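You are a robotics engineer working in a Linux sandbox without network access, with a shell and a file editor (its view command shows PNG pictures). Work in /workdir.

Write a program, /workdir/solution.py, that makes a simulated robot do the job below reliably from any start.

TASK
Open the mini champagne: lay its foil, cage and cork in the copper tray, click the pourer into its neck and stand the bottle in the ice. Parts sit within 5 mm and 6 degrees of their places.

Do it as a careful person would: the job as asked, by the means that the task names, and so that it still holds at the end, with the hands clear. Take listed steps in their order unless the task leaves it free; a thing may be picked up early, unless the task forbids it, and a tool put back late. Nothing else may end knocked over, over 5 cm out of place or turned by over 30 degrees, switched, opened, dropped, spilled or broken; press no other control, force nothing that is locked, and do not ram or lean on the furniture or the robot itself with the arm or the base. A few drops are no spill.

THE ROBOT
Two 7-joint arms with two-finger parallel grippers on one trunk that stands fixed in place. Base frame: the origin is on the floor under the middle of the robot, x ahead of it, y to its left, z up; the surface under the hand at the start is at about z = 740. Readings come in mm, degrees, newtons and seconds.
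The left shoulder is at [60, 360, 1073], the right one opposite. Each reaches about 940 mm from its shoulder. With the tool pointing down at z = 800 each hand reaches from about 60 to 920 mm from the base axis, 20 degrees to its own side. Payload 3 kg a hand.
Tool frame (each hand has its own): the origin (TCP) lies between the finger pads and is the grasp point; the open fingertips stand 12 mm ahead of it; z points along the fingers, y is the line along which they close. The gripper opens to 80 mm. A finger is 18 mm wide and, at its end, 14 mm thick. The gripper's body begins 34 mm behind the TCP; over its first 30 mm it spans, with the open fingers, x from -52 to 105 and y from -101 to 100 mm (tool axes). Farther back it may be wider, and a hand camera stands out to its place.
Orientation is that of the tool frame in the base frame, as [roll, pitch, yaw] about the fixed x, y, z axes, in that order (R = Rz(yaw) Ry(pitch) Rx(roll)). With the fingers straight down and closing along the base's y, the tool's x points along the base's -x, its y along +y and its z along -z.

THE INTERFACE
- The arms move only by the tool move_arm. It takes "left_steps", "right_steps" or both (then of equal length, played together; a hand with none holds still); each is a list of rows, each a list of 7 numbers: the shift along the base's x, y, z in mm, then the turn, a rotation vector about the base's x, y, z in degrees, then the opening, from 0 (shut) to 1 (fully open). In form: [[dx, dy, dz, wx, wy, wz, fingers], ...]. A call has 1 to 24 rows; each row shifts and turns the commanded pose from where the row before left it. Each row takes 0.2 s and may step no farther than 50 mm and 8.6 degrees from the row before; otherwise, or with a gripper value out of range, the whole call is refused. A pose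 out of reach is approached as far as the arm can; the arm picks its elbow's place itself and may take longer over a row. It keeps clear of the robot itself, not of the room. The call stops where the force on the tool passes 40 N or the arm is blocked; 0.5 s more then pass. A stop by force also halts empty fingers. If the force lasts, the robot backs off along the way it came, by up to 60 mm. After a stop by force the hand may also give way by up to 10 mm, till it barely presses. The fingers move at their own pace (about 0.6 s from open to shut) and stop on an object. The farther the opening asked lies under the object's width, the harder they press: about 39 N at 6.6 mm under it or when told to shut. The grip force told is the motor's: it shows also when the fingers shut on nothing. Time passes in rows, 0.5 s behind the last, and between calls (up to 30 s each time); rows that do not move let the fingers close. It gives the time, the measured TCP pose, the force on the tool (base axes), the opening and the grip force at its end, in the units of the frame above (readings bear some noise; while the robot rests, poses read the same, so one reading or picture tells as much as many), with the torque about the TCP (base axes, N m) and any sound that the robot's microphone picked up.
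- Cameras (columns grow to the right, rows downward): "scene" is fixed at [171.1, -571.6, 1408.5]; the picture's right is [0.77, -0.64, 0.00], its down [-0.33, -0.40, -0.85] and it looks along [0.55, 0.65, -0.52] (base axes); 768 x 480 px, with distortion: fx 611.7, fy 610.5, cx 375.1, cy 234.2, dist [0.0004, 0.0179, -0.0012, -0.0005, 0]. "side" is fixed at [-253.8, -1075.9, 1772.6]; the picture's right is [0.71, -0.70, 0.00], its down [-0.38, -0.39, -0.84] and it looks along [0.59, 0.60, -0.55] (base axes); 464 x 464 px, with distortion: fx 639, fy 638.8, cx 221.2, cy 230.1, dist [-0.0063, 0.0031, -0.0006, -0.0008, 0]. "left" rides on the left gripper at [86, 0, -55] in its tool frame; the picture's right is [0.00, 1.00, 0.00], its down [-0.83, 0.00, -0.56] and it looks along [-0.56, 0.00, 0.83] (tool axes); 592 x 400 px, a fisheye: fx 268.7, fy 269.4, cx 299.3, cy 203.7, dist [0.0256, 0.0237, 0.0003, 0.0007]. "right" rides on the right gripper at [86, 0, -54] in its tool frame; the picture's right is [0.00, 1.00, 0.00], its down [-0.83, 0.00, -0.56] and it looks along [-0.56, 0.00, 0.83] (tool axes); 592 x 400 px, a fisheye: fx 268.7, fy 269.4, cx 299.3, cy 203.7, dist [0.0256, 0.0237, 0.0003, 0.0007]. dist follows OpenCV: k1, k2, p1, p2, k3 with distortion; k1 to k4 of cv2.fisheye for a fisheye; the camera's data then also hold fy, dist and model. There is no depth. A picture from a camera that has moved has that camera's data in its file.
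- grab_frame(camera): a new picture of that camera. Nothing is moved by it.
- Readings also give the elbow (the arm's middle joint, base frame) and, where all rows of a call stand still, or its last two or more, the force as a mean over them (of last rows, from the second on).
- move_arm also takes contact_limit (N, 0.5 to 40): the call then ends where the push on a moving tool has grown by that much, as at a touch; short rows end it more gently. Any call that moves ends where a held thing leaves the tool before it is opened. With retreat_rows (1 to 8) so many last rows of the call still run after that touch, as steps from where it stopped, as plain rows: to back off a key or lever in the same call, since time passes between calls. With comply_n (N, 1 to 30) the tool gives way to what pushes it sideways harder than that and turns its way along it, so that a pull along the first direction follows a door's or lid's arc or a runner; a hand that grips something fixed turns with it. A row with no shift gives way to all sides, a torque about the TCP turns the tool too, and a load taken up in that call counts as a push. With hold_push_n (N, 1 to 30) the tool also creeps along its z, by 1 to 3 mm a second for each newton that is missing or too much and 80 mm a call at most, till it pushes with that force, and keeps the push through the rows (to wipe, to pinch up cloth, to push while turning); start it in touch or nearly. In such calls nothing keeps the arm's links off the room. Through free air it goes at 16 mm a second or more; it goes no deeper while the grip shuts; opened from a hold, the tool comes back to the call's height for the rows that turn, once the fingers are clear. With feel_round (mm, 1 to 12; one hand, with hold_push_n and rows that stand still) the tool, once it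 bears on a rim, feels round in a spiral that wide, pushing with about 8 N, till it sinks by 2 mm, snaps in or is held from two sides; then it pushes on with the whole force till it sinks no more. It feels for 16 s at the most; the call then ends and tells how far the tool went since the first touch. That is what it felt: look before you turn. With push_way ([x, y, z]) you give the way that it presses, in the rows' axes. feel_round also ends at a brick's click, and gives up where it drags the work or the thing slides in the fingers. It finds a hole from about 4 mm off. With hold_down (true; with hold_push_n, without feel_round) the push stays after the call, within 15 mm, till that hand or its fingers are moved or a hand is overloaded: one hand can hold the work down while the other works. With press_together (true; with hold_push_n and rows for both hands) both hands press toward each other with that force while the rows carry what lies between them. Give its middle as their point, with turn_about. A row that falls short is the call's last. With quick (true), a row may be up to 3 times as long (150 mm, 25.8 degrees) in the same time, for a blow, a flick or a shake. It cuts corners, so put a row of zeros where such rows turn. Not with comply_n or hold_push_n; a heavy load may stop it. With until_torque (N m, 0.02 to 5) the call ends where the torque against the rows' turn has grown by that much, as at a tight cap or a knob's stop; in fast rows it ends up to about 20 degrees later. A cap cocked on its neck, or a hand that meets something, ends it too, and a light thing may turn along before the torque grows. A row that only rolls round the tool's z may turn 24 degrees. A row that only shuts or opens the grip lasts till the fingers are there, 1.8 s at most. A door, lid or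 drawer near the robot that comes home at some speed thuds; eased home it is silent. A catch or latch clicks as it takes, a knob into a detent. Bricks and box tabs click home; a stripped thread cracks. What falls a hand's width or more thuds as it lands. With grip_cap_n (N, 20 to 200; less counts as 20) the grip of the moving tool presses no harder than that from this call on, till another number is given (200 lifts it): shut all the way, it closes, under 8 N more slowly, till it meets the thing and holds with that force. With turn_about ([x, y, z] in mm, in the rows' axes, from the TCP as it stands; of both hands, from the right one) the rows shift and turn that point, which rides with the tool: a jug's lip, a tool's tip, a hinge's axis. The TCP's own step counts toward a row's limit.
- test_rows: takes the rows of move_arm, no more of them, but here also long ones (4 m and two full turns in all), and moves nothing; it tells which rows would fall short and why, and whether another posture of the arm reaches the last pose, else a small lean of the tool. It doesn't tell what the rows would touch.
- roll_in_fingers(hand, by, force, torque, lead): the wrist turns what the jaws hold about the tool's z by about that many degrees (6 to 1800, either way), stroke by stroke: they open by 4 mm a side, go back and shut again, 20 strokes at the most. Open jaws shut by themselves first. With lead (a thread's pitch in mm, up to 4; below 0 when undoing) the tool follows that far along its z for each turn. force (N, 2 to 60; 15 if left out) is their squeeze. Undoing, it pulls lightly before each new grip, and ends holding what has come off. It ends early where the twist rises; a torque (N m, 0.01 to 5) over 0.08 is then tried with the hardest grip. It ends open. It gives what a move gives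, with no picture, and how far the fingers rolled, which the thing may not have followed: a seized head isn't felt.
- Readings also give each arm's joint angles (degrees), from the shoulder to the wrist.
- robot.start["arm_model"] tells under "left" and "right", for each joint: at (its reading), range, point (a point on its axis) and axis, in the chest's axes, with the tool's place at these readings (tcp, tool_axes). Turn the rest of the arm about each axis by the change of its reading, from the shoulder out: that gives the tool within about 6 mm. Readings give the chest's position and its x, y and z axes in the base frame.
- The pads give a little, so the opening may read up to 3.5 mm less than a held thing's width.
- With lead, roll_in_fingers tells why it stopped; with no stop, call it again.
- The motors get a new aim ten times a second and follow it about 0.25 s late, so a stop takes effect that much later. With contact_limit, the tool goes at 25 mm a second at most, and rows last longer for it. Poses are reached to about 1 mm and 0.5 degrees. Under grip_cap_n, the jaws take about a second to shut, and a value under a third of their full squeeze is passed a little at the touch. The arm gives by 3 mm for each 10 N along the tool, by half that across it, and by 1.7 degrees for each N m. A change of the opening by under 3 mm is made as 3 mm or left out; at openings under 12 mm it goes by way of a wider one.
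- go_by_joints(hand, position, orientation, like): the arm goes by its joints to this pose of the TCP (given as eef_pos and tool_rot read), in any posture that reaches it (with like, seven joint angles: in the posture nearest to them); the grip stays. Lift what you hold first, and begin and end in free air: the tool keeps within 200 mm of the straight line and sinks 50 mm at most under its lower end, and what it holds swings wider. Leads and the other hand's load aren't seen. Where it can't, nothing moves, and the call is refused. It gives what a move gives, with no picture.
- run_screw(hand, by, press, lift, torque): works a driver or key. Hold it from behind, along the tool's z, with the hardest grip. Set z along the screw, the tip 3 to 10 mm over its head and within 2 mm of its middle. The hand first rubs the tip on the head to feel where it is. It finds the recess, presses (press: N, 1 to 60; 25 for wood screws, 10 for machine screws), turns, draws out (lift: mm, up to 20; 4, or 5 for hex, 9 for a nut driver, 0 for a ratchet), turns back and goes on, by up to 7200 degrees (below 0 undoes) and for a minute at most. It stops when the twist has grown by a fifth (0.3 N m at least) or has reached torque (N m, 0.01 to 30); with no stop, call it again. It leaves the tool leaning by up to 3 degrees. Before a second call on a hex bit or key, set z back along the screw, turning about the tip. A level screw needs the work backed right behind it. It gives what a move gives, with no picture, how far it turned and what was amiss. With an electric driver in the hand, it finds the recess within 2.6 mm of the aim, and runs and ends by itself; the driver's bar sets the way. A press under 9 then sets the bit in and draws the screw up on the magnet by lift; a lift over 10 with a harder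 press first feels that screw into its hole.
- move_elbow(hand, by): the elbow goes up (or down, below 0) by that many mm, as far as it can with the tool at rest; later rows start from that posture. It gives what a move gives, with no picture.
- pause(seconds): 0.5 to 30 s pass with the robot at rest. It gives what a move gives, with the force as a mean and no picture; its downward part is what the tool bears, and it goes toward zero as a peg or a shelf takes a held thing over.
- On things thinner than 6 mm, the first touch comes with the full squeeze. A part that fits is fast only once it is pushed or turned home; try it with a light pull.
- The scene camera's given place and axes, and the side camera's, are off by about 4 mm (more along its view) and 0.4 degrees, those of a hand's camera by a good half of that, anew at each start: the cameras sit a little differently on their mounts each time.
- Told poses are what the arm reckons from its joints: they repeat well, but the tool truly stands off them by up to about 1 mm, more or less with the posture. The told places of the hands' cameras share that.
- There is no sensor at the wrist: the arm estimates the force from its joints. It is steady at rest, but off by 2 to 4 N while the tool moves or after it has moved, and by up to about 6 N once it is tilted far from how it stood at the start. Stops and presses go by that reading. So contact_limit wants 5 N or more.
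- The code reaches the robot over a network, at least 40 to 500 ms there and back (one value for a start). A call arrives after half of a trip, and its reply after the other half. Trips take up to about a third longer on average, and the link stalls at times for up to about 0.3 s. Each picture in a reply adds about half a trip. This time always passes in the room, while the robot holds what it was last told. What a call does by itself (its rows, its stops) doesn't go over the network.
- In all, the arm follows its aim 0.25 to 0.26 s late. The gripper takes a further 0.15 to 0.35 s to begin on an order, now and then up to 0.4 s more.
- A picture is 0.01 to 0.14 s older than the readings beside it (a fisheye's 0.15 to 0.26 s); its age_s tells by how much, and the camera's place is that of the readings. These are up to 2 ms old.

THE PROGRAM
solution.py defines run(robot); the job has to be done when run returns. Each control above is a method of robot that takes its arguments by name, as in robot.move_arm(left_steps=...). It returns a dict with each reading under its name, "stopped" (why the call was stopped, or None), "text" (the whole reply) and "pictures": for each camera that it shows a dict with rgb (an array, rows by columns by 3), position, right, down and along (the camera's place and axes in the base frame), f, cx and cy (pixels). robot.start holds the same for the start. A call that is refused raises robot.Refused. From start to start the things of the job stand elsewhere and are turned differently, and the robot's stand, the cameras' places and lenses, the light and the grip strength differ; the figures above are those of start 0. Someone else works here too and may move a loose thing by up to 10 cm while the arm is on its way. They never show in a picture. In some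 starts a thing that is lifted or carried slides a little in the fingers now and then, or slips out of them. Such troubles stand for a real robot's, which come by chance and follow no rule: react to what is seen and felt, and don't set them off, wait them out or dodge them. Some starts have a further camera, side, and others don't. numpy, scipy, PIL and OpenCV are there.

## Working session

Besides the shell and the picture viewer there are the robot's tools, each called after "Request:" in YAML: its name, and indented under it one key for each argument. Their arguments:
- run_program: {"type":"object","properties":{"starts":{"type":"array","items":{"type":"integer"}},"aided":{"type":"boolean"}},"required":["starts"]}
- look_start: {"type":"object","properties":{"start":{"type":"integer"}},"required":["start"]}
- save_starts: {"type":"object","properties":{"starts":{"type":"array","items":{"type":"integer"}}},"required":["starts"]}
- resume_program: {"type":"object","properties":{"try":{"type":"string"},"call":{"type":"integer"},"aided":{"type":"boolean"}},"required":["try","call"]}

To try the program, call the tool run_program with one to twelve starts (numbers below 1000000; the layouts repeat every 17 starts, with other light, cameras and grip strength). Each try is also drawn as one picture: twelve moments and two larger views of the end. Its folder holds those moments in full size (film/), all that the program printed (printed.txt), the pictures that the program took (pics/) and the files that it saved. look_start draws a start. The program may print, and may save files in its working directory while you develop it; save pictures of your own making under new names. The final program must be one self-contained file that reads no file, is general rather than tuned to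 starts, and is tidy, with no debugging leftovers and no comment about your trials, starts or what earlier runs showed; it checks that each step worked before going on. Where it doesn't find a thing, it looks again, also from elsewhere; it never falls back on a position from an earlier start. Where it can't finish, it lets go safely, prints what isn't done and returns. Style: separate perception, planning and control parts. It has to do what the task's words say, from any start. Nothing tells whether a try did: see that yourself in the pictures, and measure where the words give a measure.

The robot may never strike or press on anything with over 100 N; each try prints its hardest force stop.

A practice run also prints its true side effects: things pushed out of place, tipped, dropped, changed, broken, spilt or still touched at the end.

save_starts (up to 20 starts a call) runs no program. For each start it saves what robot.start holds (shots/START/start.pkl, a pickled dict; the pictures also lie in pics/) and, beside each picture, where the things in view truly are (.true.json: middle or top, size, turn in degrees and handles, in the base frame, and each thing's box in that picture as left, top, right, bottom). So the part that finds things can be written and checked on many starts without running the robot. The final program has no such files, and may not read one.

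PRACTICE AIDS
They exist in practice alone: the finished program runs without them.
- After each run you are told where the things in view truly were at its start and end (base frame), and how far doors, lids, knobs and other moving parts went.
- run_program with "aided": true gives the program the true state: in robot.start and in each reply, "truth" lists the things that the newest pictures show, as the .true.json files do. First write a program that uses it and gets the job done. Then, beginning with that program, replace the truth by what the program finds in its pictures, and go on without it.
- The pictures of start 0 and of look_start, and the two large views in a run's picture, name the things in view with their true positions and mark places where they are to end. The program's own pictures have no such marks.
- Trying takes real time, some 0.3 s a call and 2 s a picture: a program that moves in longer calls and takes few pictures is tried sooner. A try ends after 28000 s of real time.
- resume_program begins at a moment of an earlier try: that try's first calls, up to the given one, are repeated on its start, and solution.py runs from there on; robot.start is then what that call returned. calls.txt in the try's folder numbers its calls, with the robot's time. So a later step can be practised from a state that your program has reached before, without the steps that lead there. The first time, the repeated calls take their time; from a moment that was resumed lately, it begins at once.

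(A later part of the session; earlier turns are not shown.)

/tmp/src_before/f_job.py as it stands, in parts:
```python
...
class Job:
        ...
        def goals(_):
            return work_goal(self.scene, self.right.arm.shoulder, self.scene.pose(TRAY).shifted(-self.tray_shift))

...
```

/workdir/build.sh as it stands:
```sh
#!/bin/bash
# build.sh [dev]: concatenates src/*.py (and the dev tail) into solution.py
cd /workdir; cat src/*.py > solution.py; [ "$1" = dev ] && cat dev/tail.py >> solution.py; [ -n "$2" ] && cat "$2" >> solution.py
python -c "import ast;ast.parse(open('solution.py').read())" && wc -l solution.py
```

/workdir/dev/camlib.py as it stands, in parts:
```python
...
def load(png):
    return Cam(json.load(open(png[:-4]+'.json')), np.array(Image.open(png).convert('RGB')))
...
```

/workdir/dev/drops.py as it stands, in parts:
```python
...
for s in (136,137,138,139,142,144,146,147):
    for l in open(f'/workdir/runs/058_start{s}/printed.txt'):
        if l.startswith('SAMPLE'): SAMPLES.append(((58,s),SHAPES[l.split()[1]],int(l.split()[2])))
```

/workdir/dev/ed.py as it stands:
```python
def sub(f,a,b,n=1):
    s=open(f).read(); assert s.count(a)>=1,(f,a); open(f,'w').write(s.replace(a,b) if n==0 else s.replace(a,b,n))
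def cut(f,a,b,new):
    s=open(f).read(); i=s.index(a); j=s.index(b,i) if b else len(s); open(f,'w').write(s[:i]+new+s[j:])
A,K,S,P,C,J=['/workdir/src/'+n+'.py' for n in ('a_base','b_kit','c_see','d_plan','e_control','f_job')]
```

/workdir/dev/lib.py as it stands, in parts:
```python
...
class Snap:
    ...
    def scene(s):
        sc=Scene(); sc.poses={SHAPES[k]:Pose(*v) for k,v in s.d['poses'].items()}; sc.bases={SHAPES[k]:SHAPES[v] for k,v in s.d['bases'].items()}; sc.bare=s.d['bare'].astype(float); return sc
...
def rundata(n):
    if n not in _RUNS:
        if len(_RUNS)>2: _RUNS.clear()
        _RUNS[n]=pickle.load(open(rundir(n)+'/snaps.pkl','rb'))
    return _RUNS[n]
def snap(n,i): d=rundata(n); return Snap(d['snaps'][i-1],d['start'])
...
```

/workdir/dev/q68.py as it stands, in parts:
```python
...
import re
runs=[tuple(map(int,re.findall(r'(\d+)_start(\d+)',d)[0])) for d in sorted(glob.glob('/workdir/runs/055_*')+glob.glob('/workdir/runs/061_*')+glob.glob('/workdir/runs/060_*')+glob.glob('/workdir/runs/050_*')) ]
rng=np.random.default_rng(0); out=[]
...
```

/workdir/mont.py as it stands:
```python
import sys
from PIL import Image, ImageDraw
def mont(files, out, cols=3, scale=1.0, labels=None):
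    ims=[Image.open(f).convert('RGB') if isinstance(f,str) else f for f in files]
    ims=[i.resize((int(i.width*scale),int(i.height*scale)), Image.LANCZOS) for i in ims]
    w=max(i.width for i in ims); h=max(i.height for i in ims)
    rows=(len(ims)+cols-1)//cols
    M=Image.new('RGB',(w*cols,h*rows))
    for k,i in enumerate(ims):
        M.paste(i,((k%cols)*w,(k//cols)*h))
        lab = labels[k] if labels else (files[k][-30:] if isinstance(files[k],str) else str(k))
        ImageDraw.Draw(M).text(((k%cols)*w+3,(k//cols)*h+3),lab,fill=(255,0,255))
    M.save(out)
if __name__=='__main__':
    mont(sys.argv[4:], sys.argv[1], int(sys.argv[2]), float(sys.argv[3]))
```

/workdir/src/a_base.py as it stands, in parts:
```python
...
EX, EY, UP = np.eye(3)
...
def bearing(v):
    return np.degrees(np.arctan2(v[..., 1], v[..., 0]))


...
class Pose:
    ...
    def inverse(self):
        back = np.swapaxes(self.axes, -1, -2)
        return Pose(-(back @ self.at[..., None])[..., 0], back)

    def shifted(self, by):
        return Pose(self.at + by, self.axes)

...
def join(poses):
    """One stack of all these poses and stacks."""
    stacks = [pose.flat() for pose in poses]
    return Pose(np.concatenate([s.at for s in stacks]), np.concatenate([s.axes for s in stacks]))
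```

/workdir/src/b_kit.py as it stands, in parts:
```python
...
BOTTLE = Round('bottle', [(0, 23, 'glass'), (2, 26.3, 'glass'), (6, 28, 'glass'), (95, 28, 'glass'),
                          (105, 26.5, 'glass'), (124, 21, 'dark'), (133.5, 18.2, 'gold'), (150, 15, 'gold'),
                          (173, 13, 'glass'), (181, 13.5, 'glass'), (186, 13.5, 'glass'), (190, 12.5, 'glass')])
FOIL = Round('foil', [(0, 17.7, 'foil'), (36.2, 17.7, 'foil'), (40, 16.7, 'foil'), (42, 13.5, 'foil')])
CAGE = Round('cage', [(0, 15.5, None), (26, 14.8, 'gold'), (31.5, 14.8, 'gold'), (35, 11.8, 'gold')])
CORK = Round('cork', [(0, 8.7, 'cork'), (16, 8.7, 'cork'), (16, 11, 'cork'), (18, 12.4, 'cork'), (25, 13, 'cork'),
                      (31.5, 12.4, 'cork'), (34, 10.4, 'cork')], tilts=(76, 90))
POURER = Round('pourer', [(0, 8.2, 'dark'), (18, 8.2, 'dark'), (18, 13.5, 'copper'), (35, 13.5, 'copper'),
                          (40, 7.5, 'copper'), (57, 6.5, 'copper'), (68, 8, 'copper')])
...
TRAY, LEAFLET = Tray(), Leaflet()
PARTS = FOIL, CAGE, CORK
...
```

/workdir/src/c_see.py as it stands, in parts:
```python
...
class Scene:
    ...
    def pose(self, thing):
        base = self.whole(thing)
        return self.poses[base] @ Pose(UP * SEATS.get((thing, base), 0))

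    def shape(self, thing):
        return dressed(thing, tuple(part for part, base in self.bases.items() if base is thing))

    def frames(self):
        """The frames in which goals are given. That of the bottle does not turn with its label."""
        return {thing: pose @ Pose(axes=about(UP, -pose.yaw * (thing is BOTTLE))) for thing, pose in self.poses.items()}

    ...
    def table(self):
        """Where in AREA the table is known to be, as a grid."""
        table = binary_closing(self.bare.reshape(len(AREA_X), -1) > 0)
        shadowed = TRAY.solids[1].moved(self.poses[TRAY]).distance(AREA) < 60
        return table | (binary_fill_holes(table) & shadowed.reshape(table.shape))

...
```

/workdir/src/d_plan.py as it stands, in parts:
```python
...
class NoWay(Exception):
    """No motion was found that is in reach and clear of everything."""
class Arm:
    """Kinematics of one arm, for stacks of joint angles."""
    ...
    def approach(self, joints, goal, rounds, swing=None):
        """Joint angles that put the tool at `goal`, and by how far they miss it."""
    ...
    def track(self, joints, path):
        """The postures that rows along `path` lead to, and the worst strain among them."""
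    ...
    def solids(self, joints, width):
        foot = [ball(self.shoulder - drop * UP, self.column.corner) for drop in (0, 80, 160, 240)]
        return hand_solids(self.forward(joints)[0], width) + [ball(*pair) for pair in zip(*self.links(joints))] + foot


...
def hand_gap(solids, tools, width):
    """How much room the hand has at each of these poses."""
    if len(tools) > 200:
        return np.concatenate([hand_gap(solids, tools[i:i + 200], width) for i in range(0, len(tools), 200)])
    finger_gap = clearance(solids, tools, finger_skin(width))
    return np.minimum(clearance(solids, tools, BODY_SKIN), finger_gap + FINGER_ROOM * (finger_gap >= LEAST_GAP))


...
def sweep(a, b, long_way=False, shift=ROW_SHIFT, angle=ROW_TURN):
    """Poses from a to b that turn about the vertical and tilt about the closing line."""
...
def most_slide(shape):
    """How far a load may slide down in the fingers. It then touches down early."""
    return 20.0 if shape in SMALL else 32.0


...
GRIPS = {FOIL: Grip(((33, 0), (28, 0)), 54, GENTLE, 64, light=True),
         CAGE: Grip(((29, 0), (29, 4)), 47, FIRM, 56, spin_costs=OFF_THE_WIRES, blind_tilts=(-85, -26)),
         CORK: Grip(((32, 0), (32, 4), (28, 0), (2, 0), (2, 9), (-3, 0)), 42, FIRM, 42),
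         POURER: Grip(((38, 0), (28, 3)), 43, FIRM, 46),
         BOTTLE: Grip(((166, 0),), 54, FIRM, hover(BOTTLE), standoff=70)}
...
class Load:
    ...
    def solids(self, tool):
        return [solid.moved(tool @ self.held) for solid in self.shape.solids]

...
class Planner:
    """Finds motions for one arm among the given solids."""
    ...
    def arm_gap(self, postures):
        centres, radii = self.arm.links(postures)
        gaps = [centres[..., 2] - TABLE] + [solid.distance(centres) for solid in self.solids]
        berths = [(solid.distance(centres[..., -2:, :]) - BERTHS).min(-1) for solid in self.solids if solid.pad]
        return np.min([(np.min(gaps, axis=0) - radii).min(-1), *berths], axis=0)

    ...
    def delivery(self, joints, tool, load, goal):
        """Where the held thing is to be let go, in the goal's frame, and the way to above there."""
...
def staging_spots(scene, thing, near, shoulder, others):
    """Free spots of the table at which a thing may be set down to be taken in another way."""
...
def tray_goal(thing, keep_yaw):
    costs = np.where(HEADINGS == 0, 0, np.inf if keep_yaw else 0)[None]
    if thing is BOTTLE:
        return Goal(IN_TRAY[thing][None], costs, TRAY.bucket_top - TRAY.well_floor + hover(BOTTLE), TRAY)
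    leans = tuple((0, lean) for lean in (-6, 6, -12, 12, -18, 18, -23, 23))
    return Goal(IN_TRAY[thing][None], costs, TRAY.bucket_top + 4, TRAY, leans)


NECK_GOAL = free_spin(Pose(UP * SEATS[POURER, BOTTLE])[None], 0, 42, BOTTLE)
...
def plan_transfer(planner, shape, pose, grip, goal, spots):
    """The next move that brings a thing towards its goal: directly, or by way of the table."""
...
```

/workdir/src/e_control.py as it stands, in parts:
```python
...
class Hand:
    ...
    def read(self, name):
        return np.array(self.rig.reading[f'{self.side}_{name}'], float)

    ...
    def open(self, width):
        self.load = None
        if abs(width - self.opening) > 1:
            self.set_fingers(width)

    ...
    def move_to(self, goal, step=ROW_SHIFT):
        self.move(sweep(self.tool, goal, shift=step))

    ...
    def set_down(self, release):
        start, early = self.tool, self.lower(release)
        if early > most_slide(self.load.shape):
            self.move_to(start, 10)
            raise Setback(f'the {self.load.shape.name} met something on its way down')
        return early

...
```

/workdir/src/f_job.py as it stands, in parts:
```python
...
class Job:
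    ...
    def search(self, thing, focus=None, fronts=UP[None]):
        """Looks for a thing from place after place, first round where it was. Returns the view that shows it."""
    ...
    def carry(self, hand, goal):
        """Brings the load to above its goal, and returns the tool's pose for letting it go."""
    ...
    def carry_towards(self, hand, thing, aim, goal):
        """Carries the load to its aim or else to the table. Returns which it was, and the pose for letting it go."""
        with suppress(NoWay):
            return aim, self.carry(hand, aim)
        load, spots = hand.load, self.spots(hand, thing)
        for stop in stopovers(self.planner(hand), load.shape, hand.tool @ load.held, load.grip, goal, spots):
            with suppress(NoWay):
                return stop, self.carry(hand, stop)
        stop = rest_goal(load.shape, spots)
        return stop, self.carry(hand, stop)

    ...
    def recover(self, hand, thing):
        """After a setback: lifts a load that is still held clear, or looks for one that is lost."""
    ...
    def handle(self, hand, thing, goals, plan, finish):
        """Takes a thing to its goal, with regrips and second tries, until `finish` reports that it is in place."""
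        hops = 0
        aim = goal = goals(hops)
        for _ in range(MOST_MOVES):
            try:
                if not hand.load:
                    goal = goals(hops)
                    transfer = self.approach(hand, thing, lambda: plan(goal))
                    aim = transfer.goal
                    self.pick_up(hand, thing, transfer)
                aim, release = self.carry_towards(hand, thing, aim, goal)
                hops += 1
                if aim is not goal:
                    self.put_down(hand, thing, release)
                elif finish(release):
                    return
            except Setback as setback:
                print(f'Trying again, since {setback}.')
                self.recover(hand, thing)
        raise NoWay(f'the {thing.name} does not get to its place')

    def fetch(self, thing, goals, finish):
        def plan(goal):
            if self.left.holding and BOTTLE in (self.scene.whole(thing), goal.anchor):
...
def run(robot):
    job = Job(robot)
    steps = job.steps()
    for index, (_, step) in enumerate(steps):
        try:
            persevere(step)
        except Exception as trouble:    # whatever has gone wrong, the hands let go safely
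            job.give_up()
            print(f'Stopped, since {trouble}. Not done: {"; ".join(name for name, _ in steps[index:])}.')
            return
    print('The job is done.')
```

```bash
cd /workdir && cat dev/tail.py | cut -c1-220; cat src/b_kit.py | sed -n 60,166p
```

```text
# ---- dev tail (not part of the final program)
import time as _t, pickle as _pk, traceback as _tb
np.set_printoptions(precision=1, suppress=True, linewidth=200)
_NAMES = {'chiller tray': 'tray', 'mini champagne bottle': 'bottle', 'gold foil': 'foil', 'wire cage': 'cage', 'small cork': 'cork', 'copper pourer': 'pourer', 'bottle leaflet': 'leaflet'}
_S = dict(n=0, pics=0, truth={}, job=None, t0=_t.process_time(), log=open('log.txt', 'w'), snaps=[])
def _log(*a):
    print(*a, file=_S['log'], flush=True)
def _desc(t):
    h = bearing(t.axes[:, 1]) - 90
    return f"{t.at} h{wrap(h):.0f} t{np.degrees(np.arctan2(t.z @ towards(h), -t.z[2])):.0f} l{np.degrees(np.arcsin(t.axes[2, 1])):.0f}"
def _truth(r):
    for t in r.get('truth') or []:
        _S['truth'][_NAMES.get(t['name'], t['name'])] = t
_S['last'] = {}
def _watch(r):
    job = _S['job']
    for t in r.get('truth') or []:
        if t['name'] not in _NAMES: continue
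        n = _NAMES[t['name']]; c = np.array(t['centre'], float)
        if n in ('foil', 'cage', 'cork') and any(p.name == n for p in job.scene.bases): continue
        hands = [h for h in (job.left, job.right) if h.load and h.load.shape.name == n and h.holding]
        if not hands and n == 'pourer' and job.right.load and job.right.load.shape.name == 'bottle': hands = [job.right]
        if hands: key = (hands[0].side, id(hands[0].load)); v = hands[0].tool.local(c)
        else: key = None; v = c
        old = _S['last'].get(n)
        if old and old[0] == key and np.linalg.norm(v - old[1]) < 2: continue
        if old and old[0] == key: _log(f"    !! {n} {'SLID in ' + key[0] if key else 'MOVED'} by {v - old[1]} now {c} yaw {t.get('yaw')} tilt {t.get('tilt')}")
        _S['last'][n] = key, v
_call = Rig.call
def _c(self, control, **a):
    _S['n'] += 1
    try: r = _call(self, control, **a)
    except Setback as e: _log('  REFUSED', control, e); raise
    _watch(self.reading)
    if control != 'pause':
        side = a.get('hand') or ('left' if 'left_steps' in a else 'right'); R = self.reading; h = getattr(_S['job'], side)
        opts = {k: v for k, v in a.items() if k not in ('left_steps', 'right_steps', 'hand', 'position', 'orientation', 'like', 'push_way')}
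        _log(f"  #{_S['n']} {R['time']:.0f}s {side[0]} {'J' if 'hand' in a else len(a[side + '_steps'])} {opts or ''} {_desc(h.tool)} F{h.read('force')} w{h.width}/{h.read('grip_force'):.0f} q{h.joints.round().astype(int
             f"dq{np.abs(h.joints - a['like']).max():.0f}" if 'like' in a else '', r or '', *[l for l in R['text'].splitlines() if l.startswith('heard')])
    return r
Rig.call = _c
def _p(self, camera):
    self.call('pause', seconds=0.5); _S['n'] += 1; _S['pics'] += 1
    r = self.robot.grab_frame(camera=camera); _S['truth'] = {}; _truth(r); job = _S['job']; h = getattr(job, camera); sc = job.scene
    _log(f"  #{_S['n']} picture {_S['pics']} {camera}")
    def P(p): return (np.array(p.at), np.array(p.axes))
    _S['snaps'].append(dict(n=_S['n'], side=camera, reading={k: v for k, v in self.reading.items() if k != 'pictures'}, mount=P(h.mount_error), truth=dict(_S['truth']),
        poses={k.name: P(v) for k, v in sc.poses.items()}, bases={k.name: v.name for k, v in sc.bases.items()}, bare=sc.bare.astype(np.int8),
        load=h.load and (h.load.shape.name, P(h.load.held)), picture={k: v for k, v in r['pictures'][camera].items()}))
    return r['pictures'][camera]
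Rig.picture = _p
def _err(thing, pose):
    t = _S['truth'].get('pourer' if thing is STAND else thing.name)
    if not t or thing is LEAFLET: return ''
    mid = pose.at if thing in (TRAY, STAND) else pose.at + pose.z * {'bottle': 190}.get(thing.name, getattr(thing, 'length', 0)) / 2
    return f"ERR {mid - t['centre']} yaw {wrap(pose.yaw - t['yaw']):.1f} tilt {angle_between(pose.z, UP):.1f}/{t.get('tilt')}"
def _wrap(cls, name, show):
    f = getattr(cls, name)
    def g(self, *a, **k):
        t = _t.process_time()
        try: r = f(self, *a, **k)
        except (NoWay, Setback) as e: _log(f'    {name} raised {e!r} ({_t.process_time() - t:.1f}s)'); raise
        _log(f'    {name}', show(self, r, *a), f'({_t.process_time() - t:.1f}s)'); return r
    setattr(cls, name, g)
def _seen(s, r, thing, *a): return f"{thing.name} {r} " + (f"{s.poses[thing].at} y{s.poses[thing].yaw:.1f} z{s.poses[thing].z} {_err(thing, s.poses[thing])}" if r else '')
_wrap(Scene, 'confirm', _seen); _wrap(Scene, 'find', _seen)
_wrap(Scene, 'label_is_clear', lambda s, r: r)
_wrap(Hand, 'lower', lambda s, r, *a: f'{r:.1f}')
_wrap(Scene, 'misplacement', lambda s, r, thing: f'{thing.name} {r:.1f} views {len(s.sightings.get(thing, []))}')
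_wrap(Job, 'approach', lambda s, r, hand, thing, plan: f"{thing.name} cost {r.cost:.1f} pick {_desc(r.pick)} anchor {r.goal and r.goal.anchor and r.goal.anchor.name}")
_wrap(Job, 'carry', lambda s, r, *a: _desc(r))
_wrap(Planner, 'journey', lambda s, r, *a: [len(l) if isinstance(l, list) else 'J' for l in r])
_wrap(Planner, 'delivery', lambda s, r, *a: len(r[1]))
_init = Job.__init__
def _i(self, robot): _S['job'] = self; _init(self, robot); _truth(robot.start)
Job.__init__ = _i
_run = run
def run(robot):
    try: _run(robot)
    except Exception: _log(_tb.format_exc()); print(_tb.format_exc()[-900:])
    _pk.dump(dict(snaps=_S['snaps'], start={k: v for k, v in robot.start.items() if k != 'pictures'}), open('snaps.pkl', 'wb'))
    print(f"calls {_S['n']} pictures {_S['pics']} cpu {_t.process_time() - _S['t0']:.0f}s time {_S['job'].rig.reading['time']:.0f}s")
import resource as _rs
_run2 = run
def run(robot):
    _run2(robot); print('rss', _rs.getrusage(_rs.RUSAGE_SELF).ru_maxrss // 1024)
def _tw(f, name):
    def g(pose, view):
        r = f(pose, view); t = _S['truth'].get('cage'); _log(f"    {name} {r} " + (f"err {wrap(pose.yaw + r - t['yaw']):.1f}" if t else '')); return r
    return g
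held_cage_twist, standing_cage_twist = _tw(held_cage_twist, 'twist'), _tw(standing_cage_twist, 'twist standing')
_run3 = run
def run(robot):
    _run3(robot)
    if not robot.start.get('truth'): return
    T = {}
    for s in _S['snaps']: T.update(s['truth'])
    for t in robot.grab_frame(camera='scene').get('truth') or []: T[_NAMES.get(t['name'], t['name'])] = t
    tray = Pose(T['tray']['centre'], about(UP, T['tray']['yaw']))
    out = [f"{p.name} {level_distance(tray.local(np.array(T[p.name]['centre'], float)), IN_TRAY[p].at):.1f}/z{T[p.name]['centre'][2]:.0f}/t{T[p.name].get('tilt')}" for p in (*PARTS, BOTTLE) if p.name in T]
    line = 'SCORE ' + ' '.join(out) + ' yaws ' + ' '.join(f"{wrap(T[n]['yaw'] - T['tray']['yaw']):.0f}" for n in ('cage', 'bottle') if n in T) + f" pourer z{T['pourer']['centre'][2]:.0f}"
    print(line); _log(line)
_gu = Job.give_up
def _g(self): _log(_tb.format_exc()); _gu(self)
Job.give_up = _g
    return Solid(Pose(centre), (0, 0, 0), pad=radius)


class Round:
    """A turned shape. Its profile runs from the foot up: (height, radius, paint from there on).

    `tilts` are the angles of its axis off the vertical at which it can lie on its side.
    """

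    def __init__(self, name, profile, tilts=(90,)):
        self.name, self.tilts = name, tilts
        self.heights, self.radii = np.array([row[:2] for row in profile], float).T
        self.paints = [row[2] for row in profile]
        self.length, self.radius = self.heights[-1], self.radii.max()
        bands = zip(pairwise(self.heights), pairwise(self.radii))
        self.solids = [drum(max(radii), low, high) for (low, high), radii in bands if high > low]

    def radius_at(self, height):
        return np.interp(height, self.heights, self.radii)

    def middle(self, pose):
        return pose.at + pose.z * self.length / 2

    def rise(self, axis):
        """How high the foot's centre is when the shape rests with its axis along `axis`."""
        up = np.asarray(axis)[..., 2:]
        return np.max(self.radii * np.sqrt(np.maximum(1 - up * up, 0)) - self.heights * up, axis=-1)

    def resting(self, middle, axes, ground):
        """The pose with these axes and its middle over `middle` that rests on the ground."""
        at = middle - axes[..., 2] * self.length / 2
        return Pose(at * (1, 1, 0) + np.multiply.outer(ground + self.rise(axes[..., 2]), UP), axes)


BOTTLE = Round('bottle', [(0, 23, 'glass'), (2, 26.3, 'glass'), (6, 28, 'glass'), (95, 28, 'glass'),
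                          (105, 26.5, 'glass'), (124, 21, 'dark'), (133.5, 18.2, 'gold'), (150, 15, 'gold'),
                          (173, 13, 'glass'), (181, 13.5, 'glass'), (186, 13.5, 'glass'), (190, 12.5, 'glass')])
FOIL = Round('foil', [(0, 17.7, 'foil'), (36.2, 17.7, 'foil'), (40, 16.7, 'foil'), (42, 13.5, 'foil')])
CAGE = Round('cage', [(0, 15.5, None), (26, 14.8, 'gold'), (31.5, 14.8, 'gold'), (35, 11.8, 'gold')])
CORK = Round('cork', [(0, 8.7, 'cork'), (16, 8.7, 'cork'), (16, 11, 'cork'), (18, 12.4, 'cork'), (25, 13, 'cork'),
                      (31.5, 12.4, 'cork'), (34, 10.4, 'cork')], tilts=(76, 90))
POURER = Round('pourer', [(0, 8.2, 'dark'), (18, 8.2, 'dark'), (18, 13.5, 'copper'), (35, 13.5, 'copper'),
                          (40, 7.5, 'copper'), (57, 6.5, 'copper'), (68, 8, 'copper')])
STAND = Round('stand', [(0, 22, 'cork'), (21, 22, 'cork')])


class Tray:
    """The tray with its ice bucket; x runs from the bucket to the flat part."""
    name = 'tray'
    half, corner, rim, floor = np.array([130.0, 75.0]), 21.0, 20.0, 4.0
    bucket_x, bucket_radius, bucket_top = -55.0, 62.5, 96.0
    ice, well_radius, well_floor = 88.0, 30.0, 16.0
    weight_centre, bearing_radius = np.array([-28.0, 0, 0]), 85.0
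    solids = [Solid(Pose((0, 0, rim / 2)), (*half, rim / 2), corner, wall=8),
              Solid(Pose((0, 0, 0)), (*half, floor / 2), corner),
              drum(bucket_radius, 0, bucket_top, wall=bucket_radius - well_radius, x=bucket_x)]


class Leaflet:
    """The board with the instructions; it leans back, towards its +y, from its lower edge."""
    name = 'leaflet'
    half_width, slope = 210.0, about(EX, -30) @ UP
    solids = [Solid(Pose(153 * slope + 6 * EY, about(EX, -30)), (half_width, 8, 153)),
              box((-half_width, 0, 0), (half_width, 193, 12))]


TRAY, LEAFLET = Tray(), Leaflet()
PARTS = FOIL, CAGE, CORK
SMALL = (*PARTS, POURER)      # these may come to rest any way up
HEAD_DOWN = about(EX, 180)

# How high each part sits on its base, and where the leaflet puts each thing in the tray.
SEATS = {(FOIL, BOTTLE): 170, (CAGE, BOTTLE): 175, (CORK, BOTTLE): 174, (POURER, BOTTLE): 172, (POURER, STAND): 3}
IN_TRAY = {FOIL: Pose((40, 35, TRAY.floor)), CAGE: Pose((95, 25, TRAY.floor)),
           CORK: Pose((65, -35, TRAY.floor + CORK.length), HEAD_DOWN),
           BOTTLE: Pose((TRAY.bucket_x, 0, TRAY.well_floor))}

# The cage's wires: the bearings of its legs, and the radius and height of its two rings.
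CAGE_LEGS, CAGE_FOOT, CAGE_CROWN = np.arange(46.0, 360, 90), (15.2, 0.7), (10.5, 34.5)
CAGE_CAP = drum(14, 24, 35)

LABEL_EDGES, LABEL_HEIGHTS = (-163, -17), (32, 44, 56, 68)     # bearings round the bottle, and heights on it


@cache
def dressed(base, parts):
    """The outer shape of a thing with these parts on it."""
    if not parts:
        return base
    layers = [(base, 0)] + [(part, SEATS[part, base]) for part in parts]
    bands = [(h0 + seat, h1 + seat, r0, r1, paint) for shape, seat in layers
             for (h0, h1), (r0, r1), paint in zip(pairwise(shape.heights), pairwise(shape.radii), shape.paints)
             if h1 > h0 and paint]
    levels, profile = np.unique([band[:2] for band in bands]), []
    for span in pairwise(levels):
        covering = [(np.interp(span, band[:2], band[2:4]), band[4]) for band in bands
                    if band[0] < np.mean(span) < band[1]]
        radii, paint = max(covering, key=lambda layer: layer[0].sum())
        if profile and abs(profile[-1][1] - radii[0]) < 0.01:
            profile.pop()
        elif profile and profile[-1][1] < radii[0]:
            profile[-1] = (*profile[-1][:2], paint)
        profile += [(span[0], radii[0], paint), (span[1], radii[1], paint)]
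    return Round(base.name, profile)


FULL_OPENING = 80.0
```

```bash
cd /workdir/dev && export OMP_NUM_THREADS=1 OPENBLAS_NUM_THREADS=1 && ls -d ../runs/0[5-7]*/snaps.pkl | sed 's/.*runs.//; s/.snaps.pkl//' | awk -F'_start' '{printf "%s:%s(%d) ", $1,$2,$2%17}'; cat > q71.py <<'E'
exec(open('lib.py').read())
import re
new=Arm.links
def old(self,j):
    self.inward,i=-1,self.inward
    try: return new(self,j)
    finally: self.inward=i
runs={}
for f in sorted(glob.glob('/workdir/runs/0[5-7]*/snaps.pkl')):
    a,b=map(int,re.search(r'(\d+)_start(\d+)',f).groups())
    if os.path.getsize(f)>15e6 and 'The job is done' in open(f.replace('snaps.pkl','printed.txt')).read(): runs[b%17]=(a,b)
runs[7]=(77,194)
for lay in sorted(runs)[int(sys.argv[1])::2]:
    run=runs[lay]; D=rundata(run); out=[]
    for thing in (FOIL,CAGE,CORK,POURER,BOTTLE):
        idx=[i for i,d in enumerate(D['snaps']) if d['side']=='right' and not d['load'] and (thing.name in d['bases'] if thing in PARTS else d['bases'].get('pourer')=='stand' if thing is POURER else d['bases'].get('pourer')=='bottle' and d['poses']['bottle'][0][2]<745)]
        if not idx: continue
        s=snap(run,idx[-1]+1); sc=s.scene(); arm=Arm(s.st,'right'); r=[]
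        for f in (old,new):
            Arm.links=f
            pl=Planner(arm,sc.solids(thing)+s.other,sc.frames()); goal=NECK_GOAL if thing is POURER else tray_goal(thing,thing in (CAGE,BOTTLE)); pose=sc.pose(thing)
            t=plan_transfer(pl,sc.shape(thing),pose,GRIPS[thing],goal,staging_spots(sc,thing,pose.at,arm.shoulder,pl.solids))
            r.append('None' if t is None else f"{t.cost:.1f}{'' if t.goal is goal else 's'}")
        out.append(f"{thing.name} {'>'.join(r)}")
    print(lay,run,*out,sep='  ',flush=True)
E
(timeout 560 python3 q71.py 0 > /tmp/q0.txt 2>&1 &  timeout 560 python3 q71.py 1 > /tmp/q1.txt 2>&1; wait); echo; cat /tmp/q0.txt /tmp/q1.txt | sort -n
```

```text
050:111(9) 050:113(11) 050:116(14) 050:122(3) 050:128(9) 050:129(10) 050:130(11) 050:131(12) 055:116(14) 055:122(3) 055:130(11) 055:132(13) 055:133(14) 055:134(15) 055:135(16) 055:136(0) 056:116(14) 057:137(1) 057:138(2) 057:139(3) 057:142(6) 057:144(8) 057:146(10) 058:136(0) 058:137(1) 058:138(2) 058:139(3) 058:142(6) 058:144(8) 058:146(10) 058:147(11) 060:112(10) 060:136(0) 060:138(2) 060:142(6) 060:144(8) 060:147(11) 061:154(1) 061:156(3) 061:157(4) 061:158(5) 061:160(7) 061:165(12) 061:166(13) 061:168(15) 062:156(3) 062:158(5) 062:159(6) 062:162(9) 062:163(10) 062:164(11) 062:167(14) 062:175(5) 063:156(3) 063:159(6) 063:169(16) 063:170(0) 063:171(1) 063:172(2) 063:174(4) 063:177(7) 064:178(8) 064:179(9) 064:180(10) 064:181(11) 064:182(12) 064:183(13) 064:184(14) 064:185(15) 066:189(2) 077:147(11) 077:191(4) 077:194(7) 077:195(8) 077:196(9) 077:197(10) 077:198(11) 077:199(12) 
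0  (63, 170)  foil 0.6>0.6  cage 0.9>0.9  cork 3.7s>3.7s  pourer 0.4>0.5  bottle 0.9>0.9
1  (63, 171)  foil 1.4>1.4  cage 1.5>1.5  cork 3.9s>3.9s  pourer 0.3>0.3  bottle 1.4>1.4
2  (66, 189)  foil 1.2>1.2  cage 0.7>0.7  cork 3.7s>3.7s  pourer 0.3>0.4  bottle 1.0>1.0
3  (63, 156)  foil 0.5>0.5  cage 0.5>0.5  cork 3.9s>3.9s  pourer 0.4>0.5  bottle 0.7>0.7
4  (77, 191)  foil 1.0>1.0  cage 1.4>1.4  cork 3.7s>3.7s  pourer 0.3>0.4  bottle 0.7>0.7
5  (62, 175)  foil 0.6>0.6  cage 0.6>0.6  cork 4.0s>4.0s  pourer 0.4>0.5  bottle 1.1>1.4
6  (63, 159)  foil 0.6>0.6  cage 0.5>0.5  cork 3.8s>3.8s  pourer 0.3>0.3  bottle 0.6>0.6
7  (77, 194)  foil 0.3>0.3  cage 3.2>5.1  cork None>None  pourer None>None
8  (77, 195)  foil 0.6>0.6  cage 0.7>0.7  cork 3.8s>3.8s  pourer 0.4>0.5  bottle 0.8>0.8
9  (77, 196)  foil 1.5>1.5  cage 1.0>1.3  cork 3.7s>3.7s  pourer 0.3>0.4  bottle 1.0>1.0
10  (77, 197)  foil 0.6>0.6  cage 1.0>1.0  cork 3.7s>3.7s  pourer 0.3>0.5  bottle 1.0>1.0
11  (77, 198)  foil 0.6>0.6  cage 0.6>0.6  cork 3.8s>3.8s  pourer 0.4>0.4  bottle 0.6>0.6
12  (77, 199)  foil 0.8>0.8  cage 1.5>1.5  cork 3.8s>3.8s  pourer 0.3>0.3  bottle 1.1>1.1
13  (64, 183)  foil 0.3>0.3  cage 0.8>0.8  cork 4.1s>4.1s  pourer 0.3>0.3  bottle 0.9>0.9
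14  (64, 184)  foil 0.8>0.8  cage 0.7>0.7  cork 3.8s>3.8s  pourer 0.3>0.5  bottle 0.8>0.8
15  (64, 185)  foil 0.4>0.4  cage 0.7>1.1  cork 4.6s>4.8s  pourer 0.4>0.4  bottle 2.4>2.4
16  (55, 135)  foil 0.4>0.4  cage 0.7>0.7  cork 4.1s>4.1s  pourer 0.3>0.5  bottle 0.6>0.6
```

```bash
cd /workdir/dev && export OMP_NUM_THREADS=1 OPENBLAS_NUM_THREADS=1 && cat > e_.py <<'E'
from ed import *
sub(C,"""        if early > most_slide(self.load.shape):
            self.move_to(start, 10)
""","""        if early > most_slide(self.load.shape):
            self.arm.shunned.append(self.joints)
            self.move_to(start, 10)
""")
sub(J,'''        """Carries the load to its aim or else to the table. Returns which it was, and the pose for letting it go."""
        with suppress(NoWay):
            return aim, self.carry(hand, aim)
''','''        """Carries the load to its aim, if any, or else to the table. Returns which, and the pose for letting it go."""
        with suppress(NoWay):
            if aim:
                return aim, self.carry(hand, aim)
''')
sub(J,"""        hops = 0
        aim = goal = goals(hops)
""","""        hops = balks = 0
        aim = goal = goals(hops)
""")
sub(J,"""                self.recover(hand, thing)
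        raise NoWay(f'the {thing.name} does not get""","""                self.recover(hand, thing)
                balks = balks + 1 if hand.load else 0
                if balks > 1 and thing in PARTS:    # it is set down and taken in another way
                    aim = None
        raise NoWay(f'the {thing.name} does not get""")
E
python3 e_.py; cat > q72.py <<'E'
exec(open('lib.py').read())
for run in ((77,194),(63,177),(61,160)):
    D=rundata(run); out=[]
    for thing in (CAGE,CORK,POURER,BOTTLE):
        idx=[i for i,d in enumerate(D['snaps']) if d['side']=='right' and not d['load'] and (thing.name in d['bases'] if thing in PARTS else d['bases'].get('pourer')=='stand' if thing is POURER else d['bases'].get('pourer')=='bottle' and d['poses']['bottle'][0][2]<745)]
        if not idx or (run[1]==194 and thing is not CAGE): continue
        s=snap(run,idx[-1]+1); sc=s.scene(); arm=Arm(s.st,'right')
        pl=Planner(arm,sc.solids(thing)+s.other,sc.frames()); goal=NECK_GOAL if thing is POURER else tray_goal(thing,thing in (CAGE,BOTTLE)); pose=sc.pose(thing)
        t=plan_transfer(pl,sc.shape(thing),pose,GRIPS[thing],goal,staging_spots(sc,thing,pose.at,arm.shoulder,pl.solids))
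        print(run,thing.name,sc.pose(BOTTLE).at,round(sc.pose(BOTTLE).yaw),sc.pose(TRAY).at,round(sc.pose(TRAY).yaw),'None' if t is None else f"{t.cost:.1f}{'' if t.goal is goal else 's'}")
        if thing is CAGE:
            lifted=t.pick.shifted(56*UP); q=arm.approach(t.posture,lifted,10)[0]
            place,path=pl.delivery(q,lifted,t.load,t.goal); rel=sc.pose(TRAY)@place@t.load.held.inverse()
            ps,c=arm.track(q,path+sweep(path[-1],rel,shift=20)); print('  rel',rel.at,round(bearing(rel.axes[:,1])-90),rel.z,'q',ps[-1].round(),'strain',c,'arm gap',pl.arm_gap(ps).min(),'hand',hand_gap(pl.solids,rel[None],47))
E
python3 q72.py; cd ..; ./build.sh dev; awk 'length>120' src/*.py
```

```text
(77, 194) cage [670.26  38.8  740.4 ] -37 [ 832.05 -179.85  740.  ] 84 5.1
  rel [814.86 -83.92 774.46] -66 [ 0.1   0.04 -0.99] q [ 35.  74. -30.  50.  35.  56.  74.] strain 0.07994745070689903 arm gap 11.644008392189306 hand [7.73]
(63, 177) cage [669.74  38.48 740.17] -36 [ 831.2 -179.7  740. ] 82 4.9
  rel [818.84 -82.24 773.  ] 52 [ 0.16  0.21 -0.97] q [  5.  69.  22.  61. -17.  41. -29.] strain 0.11995767451519265 arm gap 40.61199457604792 hand [5.5]
(63, 177) cork [669.53  39.16 740.16] -37 [ 830.96 -179.37  740.  ] 82 5.8s
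(63, 177) pourer [669.48  38.54 739.47] -37 [ 831.03 -179.45  740.  ] 82 0.3
(63, 177) bottle [667.88  39.68 739.64] 44 [ 831.1  -179.42  740.  ] 82 0.9
(61, 160) cage [669.64  42.73 740.39] -37 [ 834.07 -178.81  740.  ] 84 5.0
  rel [818.62 -81.8  773.  ] 54 [ 0.15  0.21 -0.97] q [  5.  69.  23.  60. -17.  42. -31.] strain 0.15456266237317598 arm gap 39.603855678025894 hand [5.5]
(61, 160) cork [669.9   42.54 740.29] -37 [ 833.92 -178.89  740.  ] 84 5.8s
(61, 160) pourer [669.34  40.32 739.36] -37 [ 833.15 -178.85  740.  ] 84 0.4
(61, 160) bottle [674.32  37.09 739.65] 37 [ 832.52 -178.91  740.  ] 84 1.1
2581 solution.py
```

Request:
run_program:
  starts: [194,200,201,202,203,204,205,206]
  aided: true

```text
start 194: the program ran to its end; ended at 569 s after 364 calls; force stops 0; side effects: none; picture: runs/080_start194/film.png
truly, at the start (base frame, mm): chiller tray middle [873.0, -170.0, 788.0], turned 61.0 degrees; mini champagne bottle middle [709.0, 62.0, 835.0], turned -32.0 degrees; gold foil middle [709.0, 62.0, 932.0], turned -32.0 degrees; copper pourer middle [685.0, -140.0, 777.0], turned -90.0 degrees
truly, at the end (base frame, mm): chiller tray middle [832.0, -179.0, 788.0], turned 85.0 degrees; mini champagne bottle middle [668.0, 43.0, 835.0], turned -39.0 degrees; gold foil middle [670.0, 45.0, 949.0], turned -18.0 degrees; copper pourer middle [685.0, -140.0, 777.0], turned -90.0 degrees
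Trying again, since the cage came along inside the foil.
Trying again, since the cage came along inside the foil.
Trying again, since the cage came along inside the foil.
Trying again, since the cage came along inside the foil.
Trying again, since the cage came along inside the foil.
Trying again, since the cage came along inside the foil.
Trying again, since the cage came along inside the foil.
Trying again, since the cage came along inside the foil.
Trying again, since the cage came along inside the foil.
Trying again, since the foil is not where it was seen before.
Stopped, since the foil does not get to its place. Not done: lay the foil in the tray; lay the cage in the tray; lay the cork in the tray; click the pourer into the neck; put right what has been moved in the tray; stand the bottle in the ice; see that the pourer still holds; see that the parts are in place; move the hands clear.
calls 363 pictures 40 cpu 85s time 568s
rss 269
SCORE foil 223.3/z949/t11 cork 259.9/z931/t0 bottle 319.3/z835/t0 yaws -124 pourer z777

start 200: the program ran to its end; ended at 525 s after 235 calls; force stops 0; side effects: none; picture: runs/080_start200/film.png
truly, at the start (base frame, mm): chiller tray middle [821.0, -152.0, 788.0], turned 88.0 degrees; mini champagne bottle middle [774.0, 129.0, 835.0], turned -166.0 degrees; gold foil middle [774.0, 129.0, 932.0], turned -166.0 degrees; copper pourer middle [685.0, -90.0, 777.0], turned -90.0 degrees
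truly, at the end (base frame, mm): chiller tray middle [804.0, -191.0, 788.0], turned 87.0 degrees; mini champagne bottle middle [802.0, -246.0, 851.0], turned 89.0 degrees; gold foil middle [771.0, -148.0, 765.0], turned 173.0 degrees; wire cage middle [785.0, -95.0, 761.0], turned 86.0 degrees; small cork middle [843.0, -126.0, 761.0], turned 0.0 degrees; copper pourer middle [802.0, -246.0, 962.0], turned 173.0 degrees
The job is done.
calls 234 pictures 37 cpu 89s time 524s
rss 384
SCORE foil 1.2/z765/t0 cage 1.0/z761/t0 cork 2.0/z761/t180 bottle 0.9/z851/t0 yaws -1 2 pourer z962

start 201: the program ran to its end; ended at 564 s after 276 calls; force stops 0; side effects: none; picture: runs/080_start201/film.png
truly, at the start (base frame, mm): chiller tray middle [798.0, -154.0, 788.0], turned -82.0 degrees; mini champagne bottle middle [730.0, 74.0, 835.0], turned -167.0 degrees; gold foil middle [730.0, 74.0, 932.0], turned -167.0 degrees; copper pourer middle [585.0, -40.0, 777.0], turned -90.0 degrees
truly, at the end (base frame, mm): chiller tray middle [798.0, -154.0, 788.0], turned -82.0 degrees; mini champagne bottle middle [789.0, -99.0, 851.0], turned -82.0 degrees; gold foil middle [839.0, -188.0, 765.0], turned 136.0 degrees; wire cage middle [835.0, -244.0, 761.0], turned -82.0 degrees; small cork middle [771.0, -224.0, 761.0], turned -27.0 degrees; copper pourer middle [789.0, -99.0, 962.0], turned 22.0 degrees
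Trying again, since the left arm was stopped: stopped in row 5 (left hand): the held thing left the tool; the commanded pose is now the measured one.
The job is done.
calls 275 pictures 41 cpu 65s time 563s
rss 386
SCORE foil 1.1/z765/t0 cage 1.1/z761/t0 cork 1.6/z761/t180 bottle 1.4/z851/t0 yaws 0 0 pourer z962

start 202: the program ran to its end; ended at 595 s after 277 calls; force stops 0; side effects: none; picture: runs/080_start202/film.png
truly, at the start (base frame, mm): chiller tray middle [795.0, -60.0, 788.0], turned 107.0 degrees; mini champagne bottle middle [686.0, 188.0, 835.0], turned -129.0 degrees; gold foil middle [686.0, 188.0, 932.0], turned -129.0 degrees; copper pourer middle [585.0, -40.0, 777.0], turned -90.0 degrees
truly, at the end (base frame, mm): chiller tray middle [795.0, -60.0, 788.0], turned 107.0 degrees; mini champagne bottle middle [813.0, -111.0, 851.0], turned 109.0 degrees; gold foil middle [750.0, -31.0, 765.0], turned -164.0 degrees; wire cage middle [744.0, 23.0, 761.0], turned 107.0 degrees; small cork middle [810.0, 13.0, 761.0], turned -18.0 degrees; copper pourer middle [813.0, -111.0, 962.0], turned 160.0 degrees
Trying again, since the bottle slid down in the fingers.
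The job is done.
calls 276 pictures 39 cpu 78s time 595s
rss 372
SCORE foil 1.0/z765/t0 cage 0.9/z761/t0 cork 0.8/z761/t180 bottle 2.5/z851/t0 yaws 0 2 pourer z962

start 203: the program ran to its end; ended at 628 s after 280 calls; force stops 0; side effects: none; picture: runs/080_start203/film.png
truly, at the start (base frame, mm): chiller tray middle [772.0, -69.0, 788.0], turned 58.0 degrees; mini champagne bottle middle [771.0, 153.0, 835.0], turned 82.0 degrees; gold foil middle [771.0, 153.0, 932.0], turned 82.0 degrees; copper pourer middle [585.0, -40.0, 777.0], turned -90.0 degrees
truly, at the end (base frame, mm): chiller tray middle [735.0, -84.0, 788.0], turned 80.0 degrees; mini champagne bottle middle [726.0, -137.0, 851.0], turned 78.0 degrees; gold foil middle [707.0, -37.0, 765.0], turned 33.0 degrees; wire cage middle [727.0, 14.0, 761.0], turned 81.0 degrees; small cork middle [782.0, -25.0, 761.0], turned 63.0 degrees; copper pourer middle [726.0, -137.0, 962.0], turned -76.0 degrees
The job is done.
calls 279 pictures 41 cpu 99s time 628s
rss 383
SCORE foil 1.6/z765/t0 cage 0.2/z761/t0 cork 1.6/z761/t180 bottle 1.3/z851/t0 yaws 1 -2 pourer z962

start 204: the program ran to its end; ended at 466 s after 250 calls; force stops 0; side effects: none; picture: runs/080_start204/film.png
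truly, at the start (base frame, mm): chiller tray middle [744.0, -154.0, 788.0], turned -72.0 degrees; mini champagne bottle middle [650.0, 150.0, 835.0], turned 150.0 degrees; gold foil middle [650.0, 150.0, 932.0], turned 150.0 degrees; copper pourer middle [585.0, -40.0, 777.0], turned -90.0 degrees
truly, at the end (base frame, mm): chiller tray middle [744.0, -154.0, 788.0], turned -72.0 degrees; mini champagne bottle middle [727.0, -101.0, 851.0], turned -71.0 degrees; gold foil middle [790.0, -180.0, 765.0], turned 110.0 degrees; wire cage middle [798.0, -234.0, 761.0], turned -71.0 degrees; small cork middle [732.0, -227.0, 761.0], turned -23.0 degrees; copper pourer middle [727.0, -101.0, 962.0], turned 61.0 degrees
The job is done.
calls 249 pictures 39 cpu 69s time 466s
rss 382
SCORE foil 1.3/z765/t0 cage 2.8/z761/t0 cork 1.3/z761/t180 bottle 0.7/z851/t0 yaws 1 1 pourer z962

start 205: the program ran to its end; ended at 517 s after 255 calls; force stops 0; side effects: none; picture: runs/080_start205/film.png
truly, at the start (base frame, mm): chiller tray middle [824.0, -166.0, 788.0], turned -68.0 degrees; mini champagne bottle middle [768.0, 147.0, 835.0], turned 167.0 degrees; gold foil middle [768.0, 147.0, 932.0], turned 167.0 degrees; copper pourer middle [635.0, -90.0, 777.0], turned -90.0 degrees
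truly, at the end (base frame, mm): chiller tray middle [824.0, -166.0, 788.0], turned -68.0 degrees; mini champagne bottle middle [627.0, 77.0, 835.0], turned 155.0 degrees; gold foil middle [871.0, -191.0, 765.0], turned 121.0 degrees; wire cage middle [881.0, -244.0, 761.0], turned -69.0 degrees; small cork middle [814.0, -240.0, 761.0], turned -95.0 degrees; copper pourer middle [639.0, -230.0, 774.0], turned -121.0 degrees
Trying again, since the pourer did not find the neck.
Trying again, since the pourer did not find the neck.
Trying again, since the pourer did not find the neck.
Trying again, since the pourer did not find the neck.
Trying again, since the pourer did not find the neck.
Trying again, since the pourer did not find the neck.
Trying again, since the pourer did not find the neck.
Trying again, since the pourer did not find the neck.
Trying again, since the pourer did not find the neck.
Trying again, since the pourer did not find the neck.
Stopped, since the pourer does not get to its place. Not done: click the pourer into the neck; put right what has been moved in the tray; stand the bottle in the ice; see that the pourer still holds; see that the parts are in place; move the hands clear.
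calls 254 pictures 37 cpu 60s time 516s
rss 393
SCORE foil 1.1/z765/t0 cage 1.9/z761/t0 cork 2.0/z761/t180 bottle 260.7/z835/t0 yaws -1 -137 pourer z774

start 206: the program ran to its end; ended at 516 s after 238 calls; force stops 0; side effects: none; picture: runs/080_start206/film.png
truly, at the start (base frame, mm): chiller tray middle [766.0, -83.0, 788.0], turned -51.0 degrees; mini champagne bottle middle [604.0, 144.0, 835.0], turned 37.0 degrees; gold foil middle [604.0, 144.0, 932.0], turned 37.0 degrees; copper pourer middle [585.0, -40.0, 777.0], turned -90.0 degrees
truly, at the end (base frame, mm): chiller tray middle [766.0, -83.0, 788.0], turned -51.0 degrees; mini champagne bottle middle [731.0, -40.0, 851.0], turned -50.0 degrees; gold foil middle [818.0, -93.0, 765.0], turned 1.0 degrees; wire cage middle [845.0, -138.0, 761.0], turned -51.0 degrees; small cork middle [781.0, -154.0, 761.0], turned 108.0 degrees; copper pourer middle [731.0, -40.0, 962.0], turned -176.0 degrees
The job is done.
calls 237 pictures 33 cpu 67s time 515s
rss 373
SCORE foil 1.0/z765/t0 cage 3.1/z761/t0 cork 2.0/z761/t180 bottle 0.5/z851/t0 yaws 0 1 pourer z962
```

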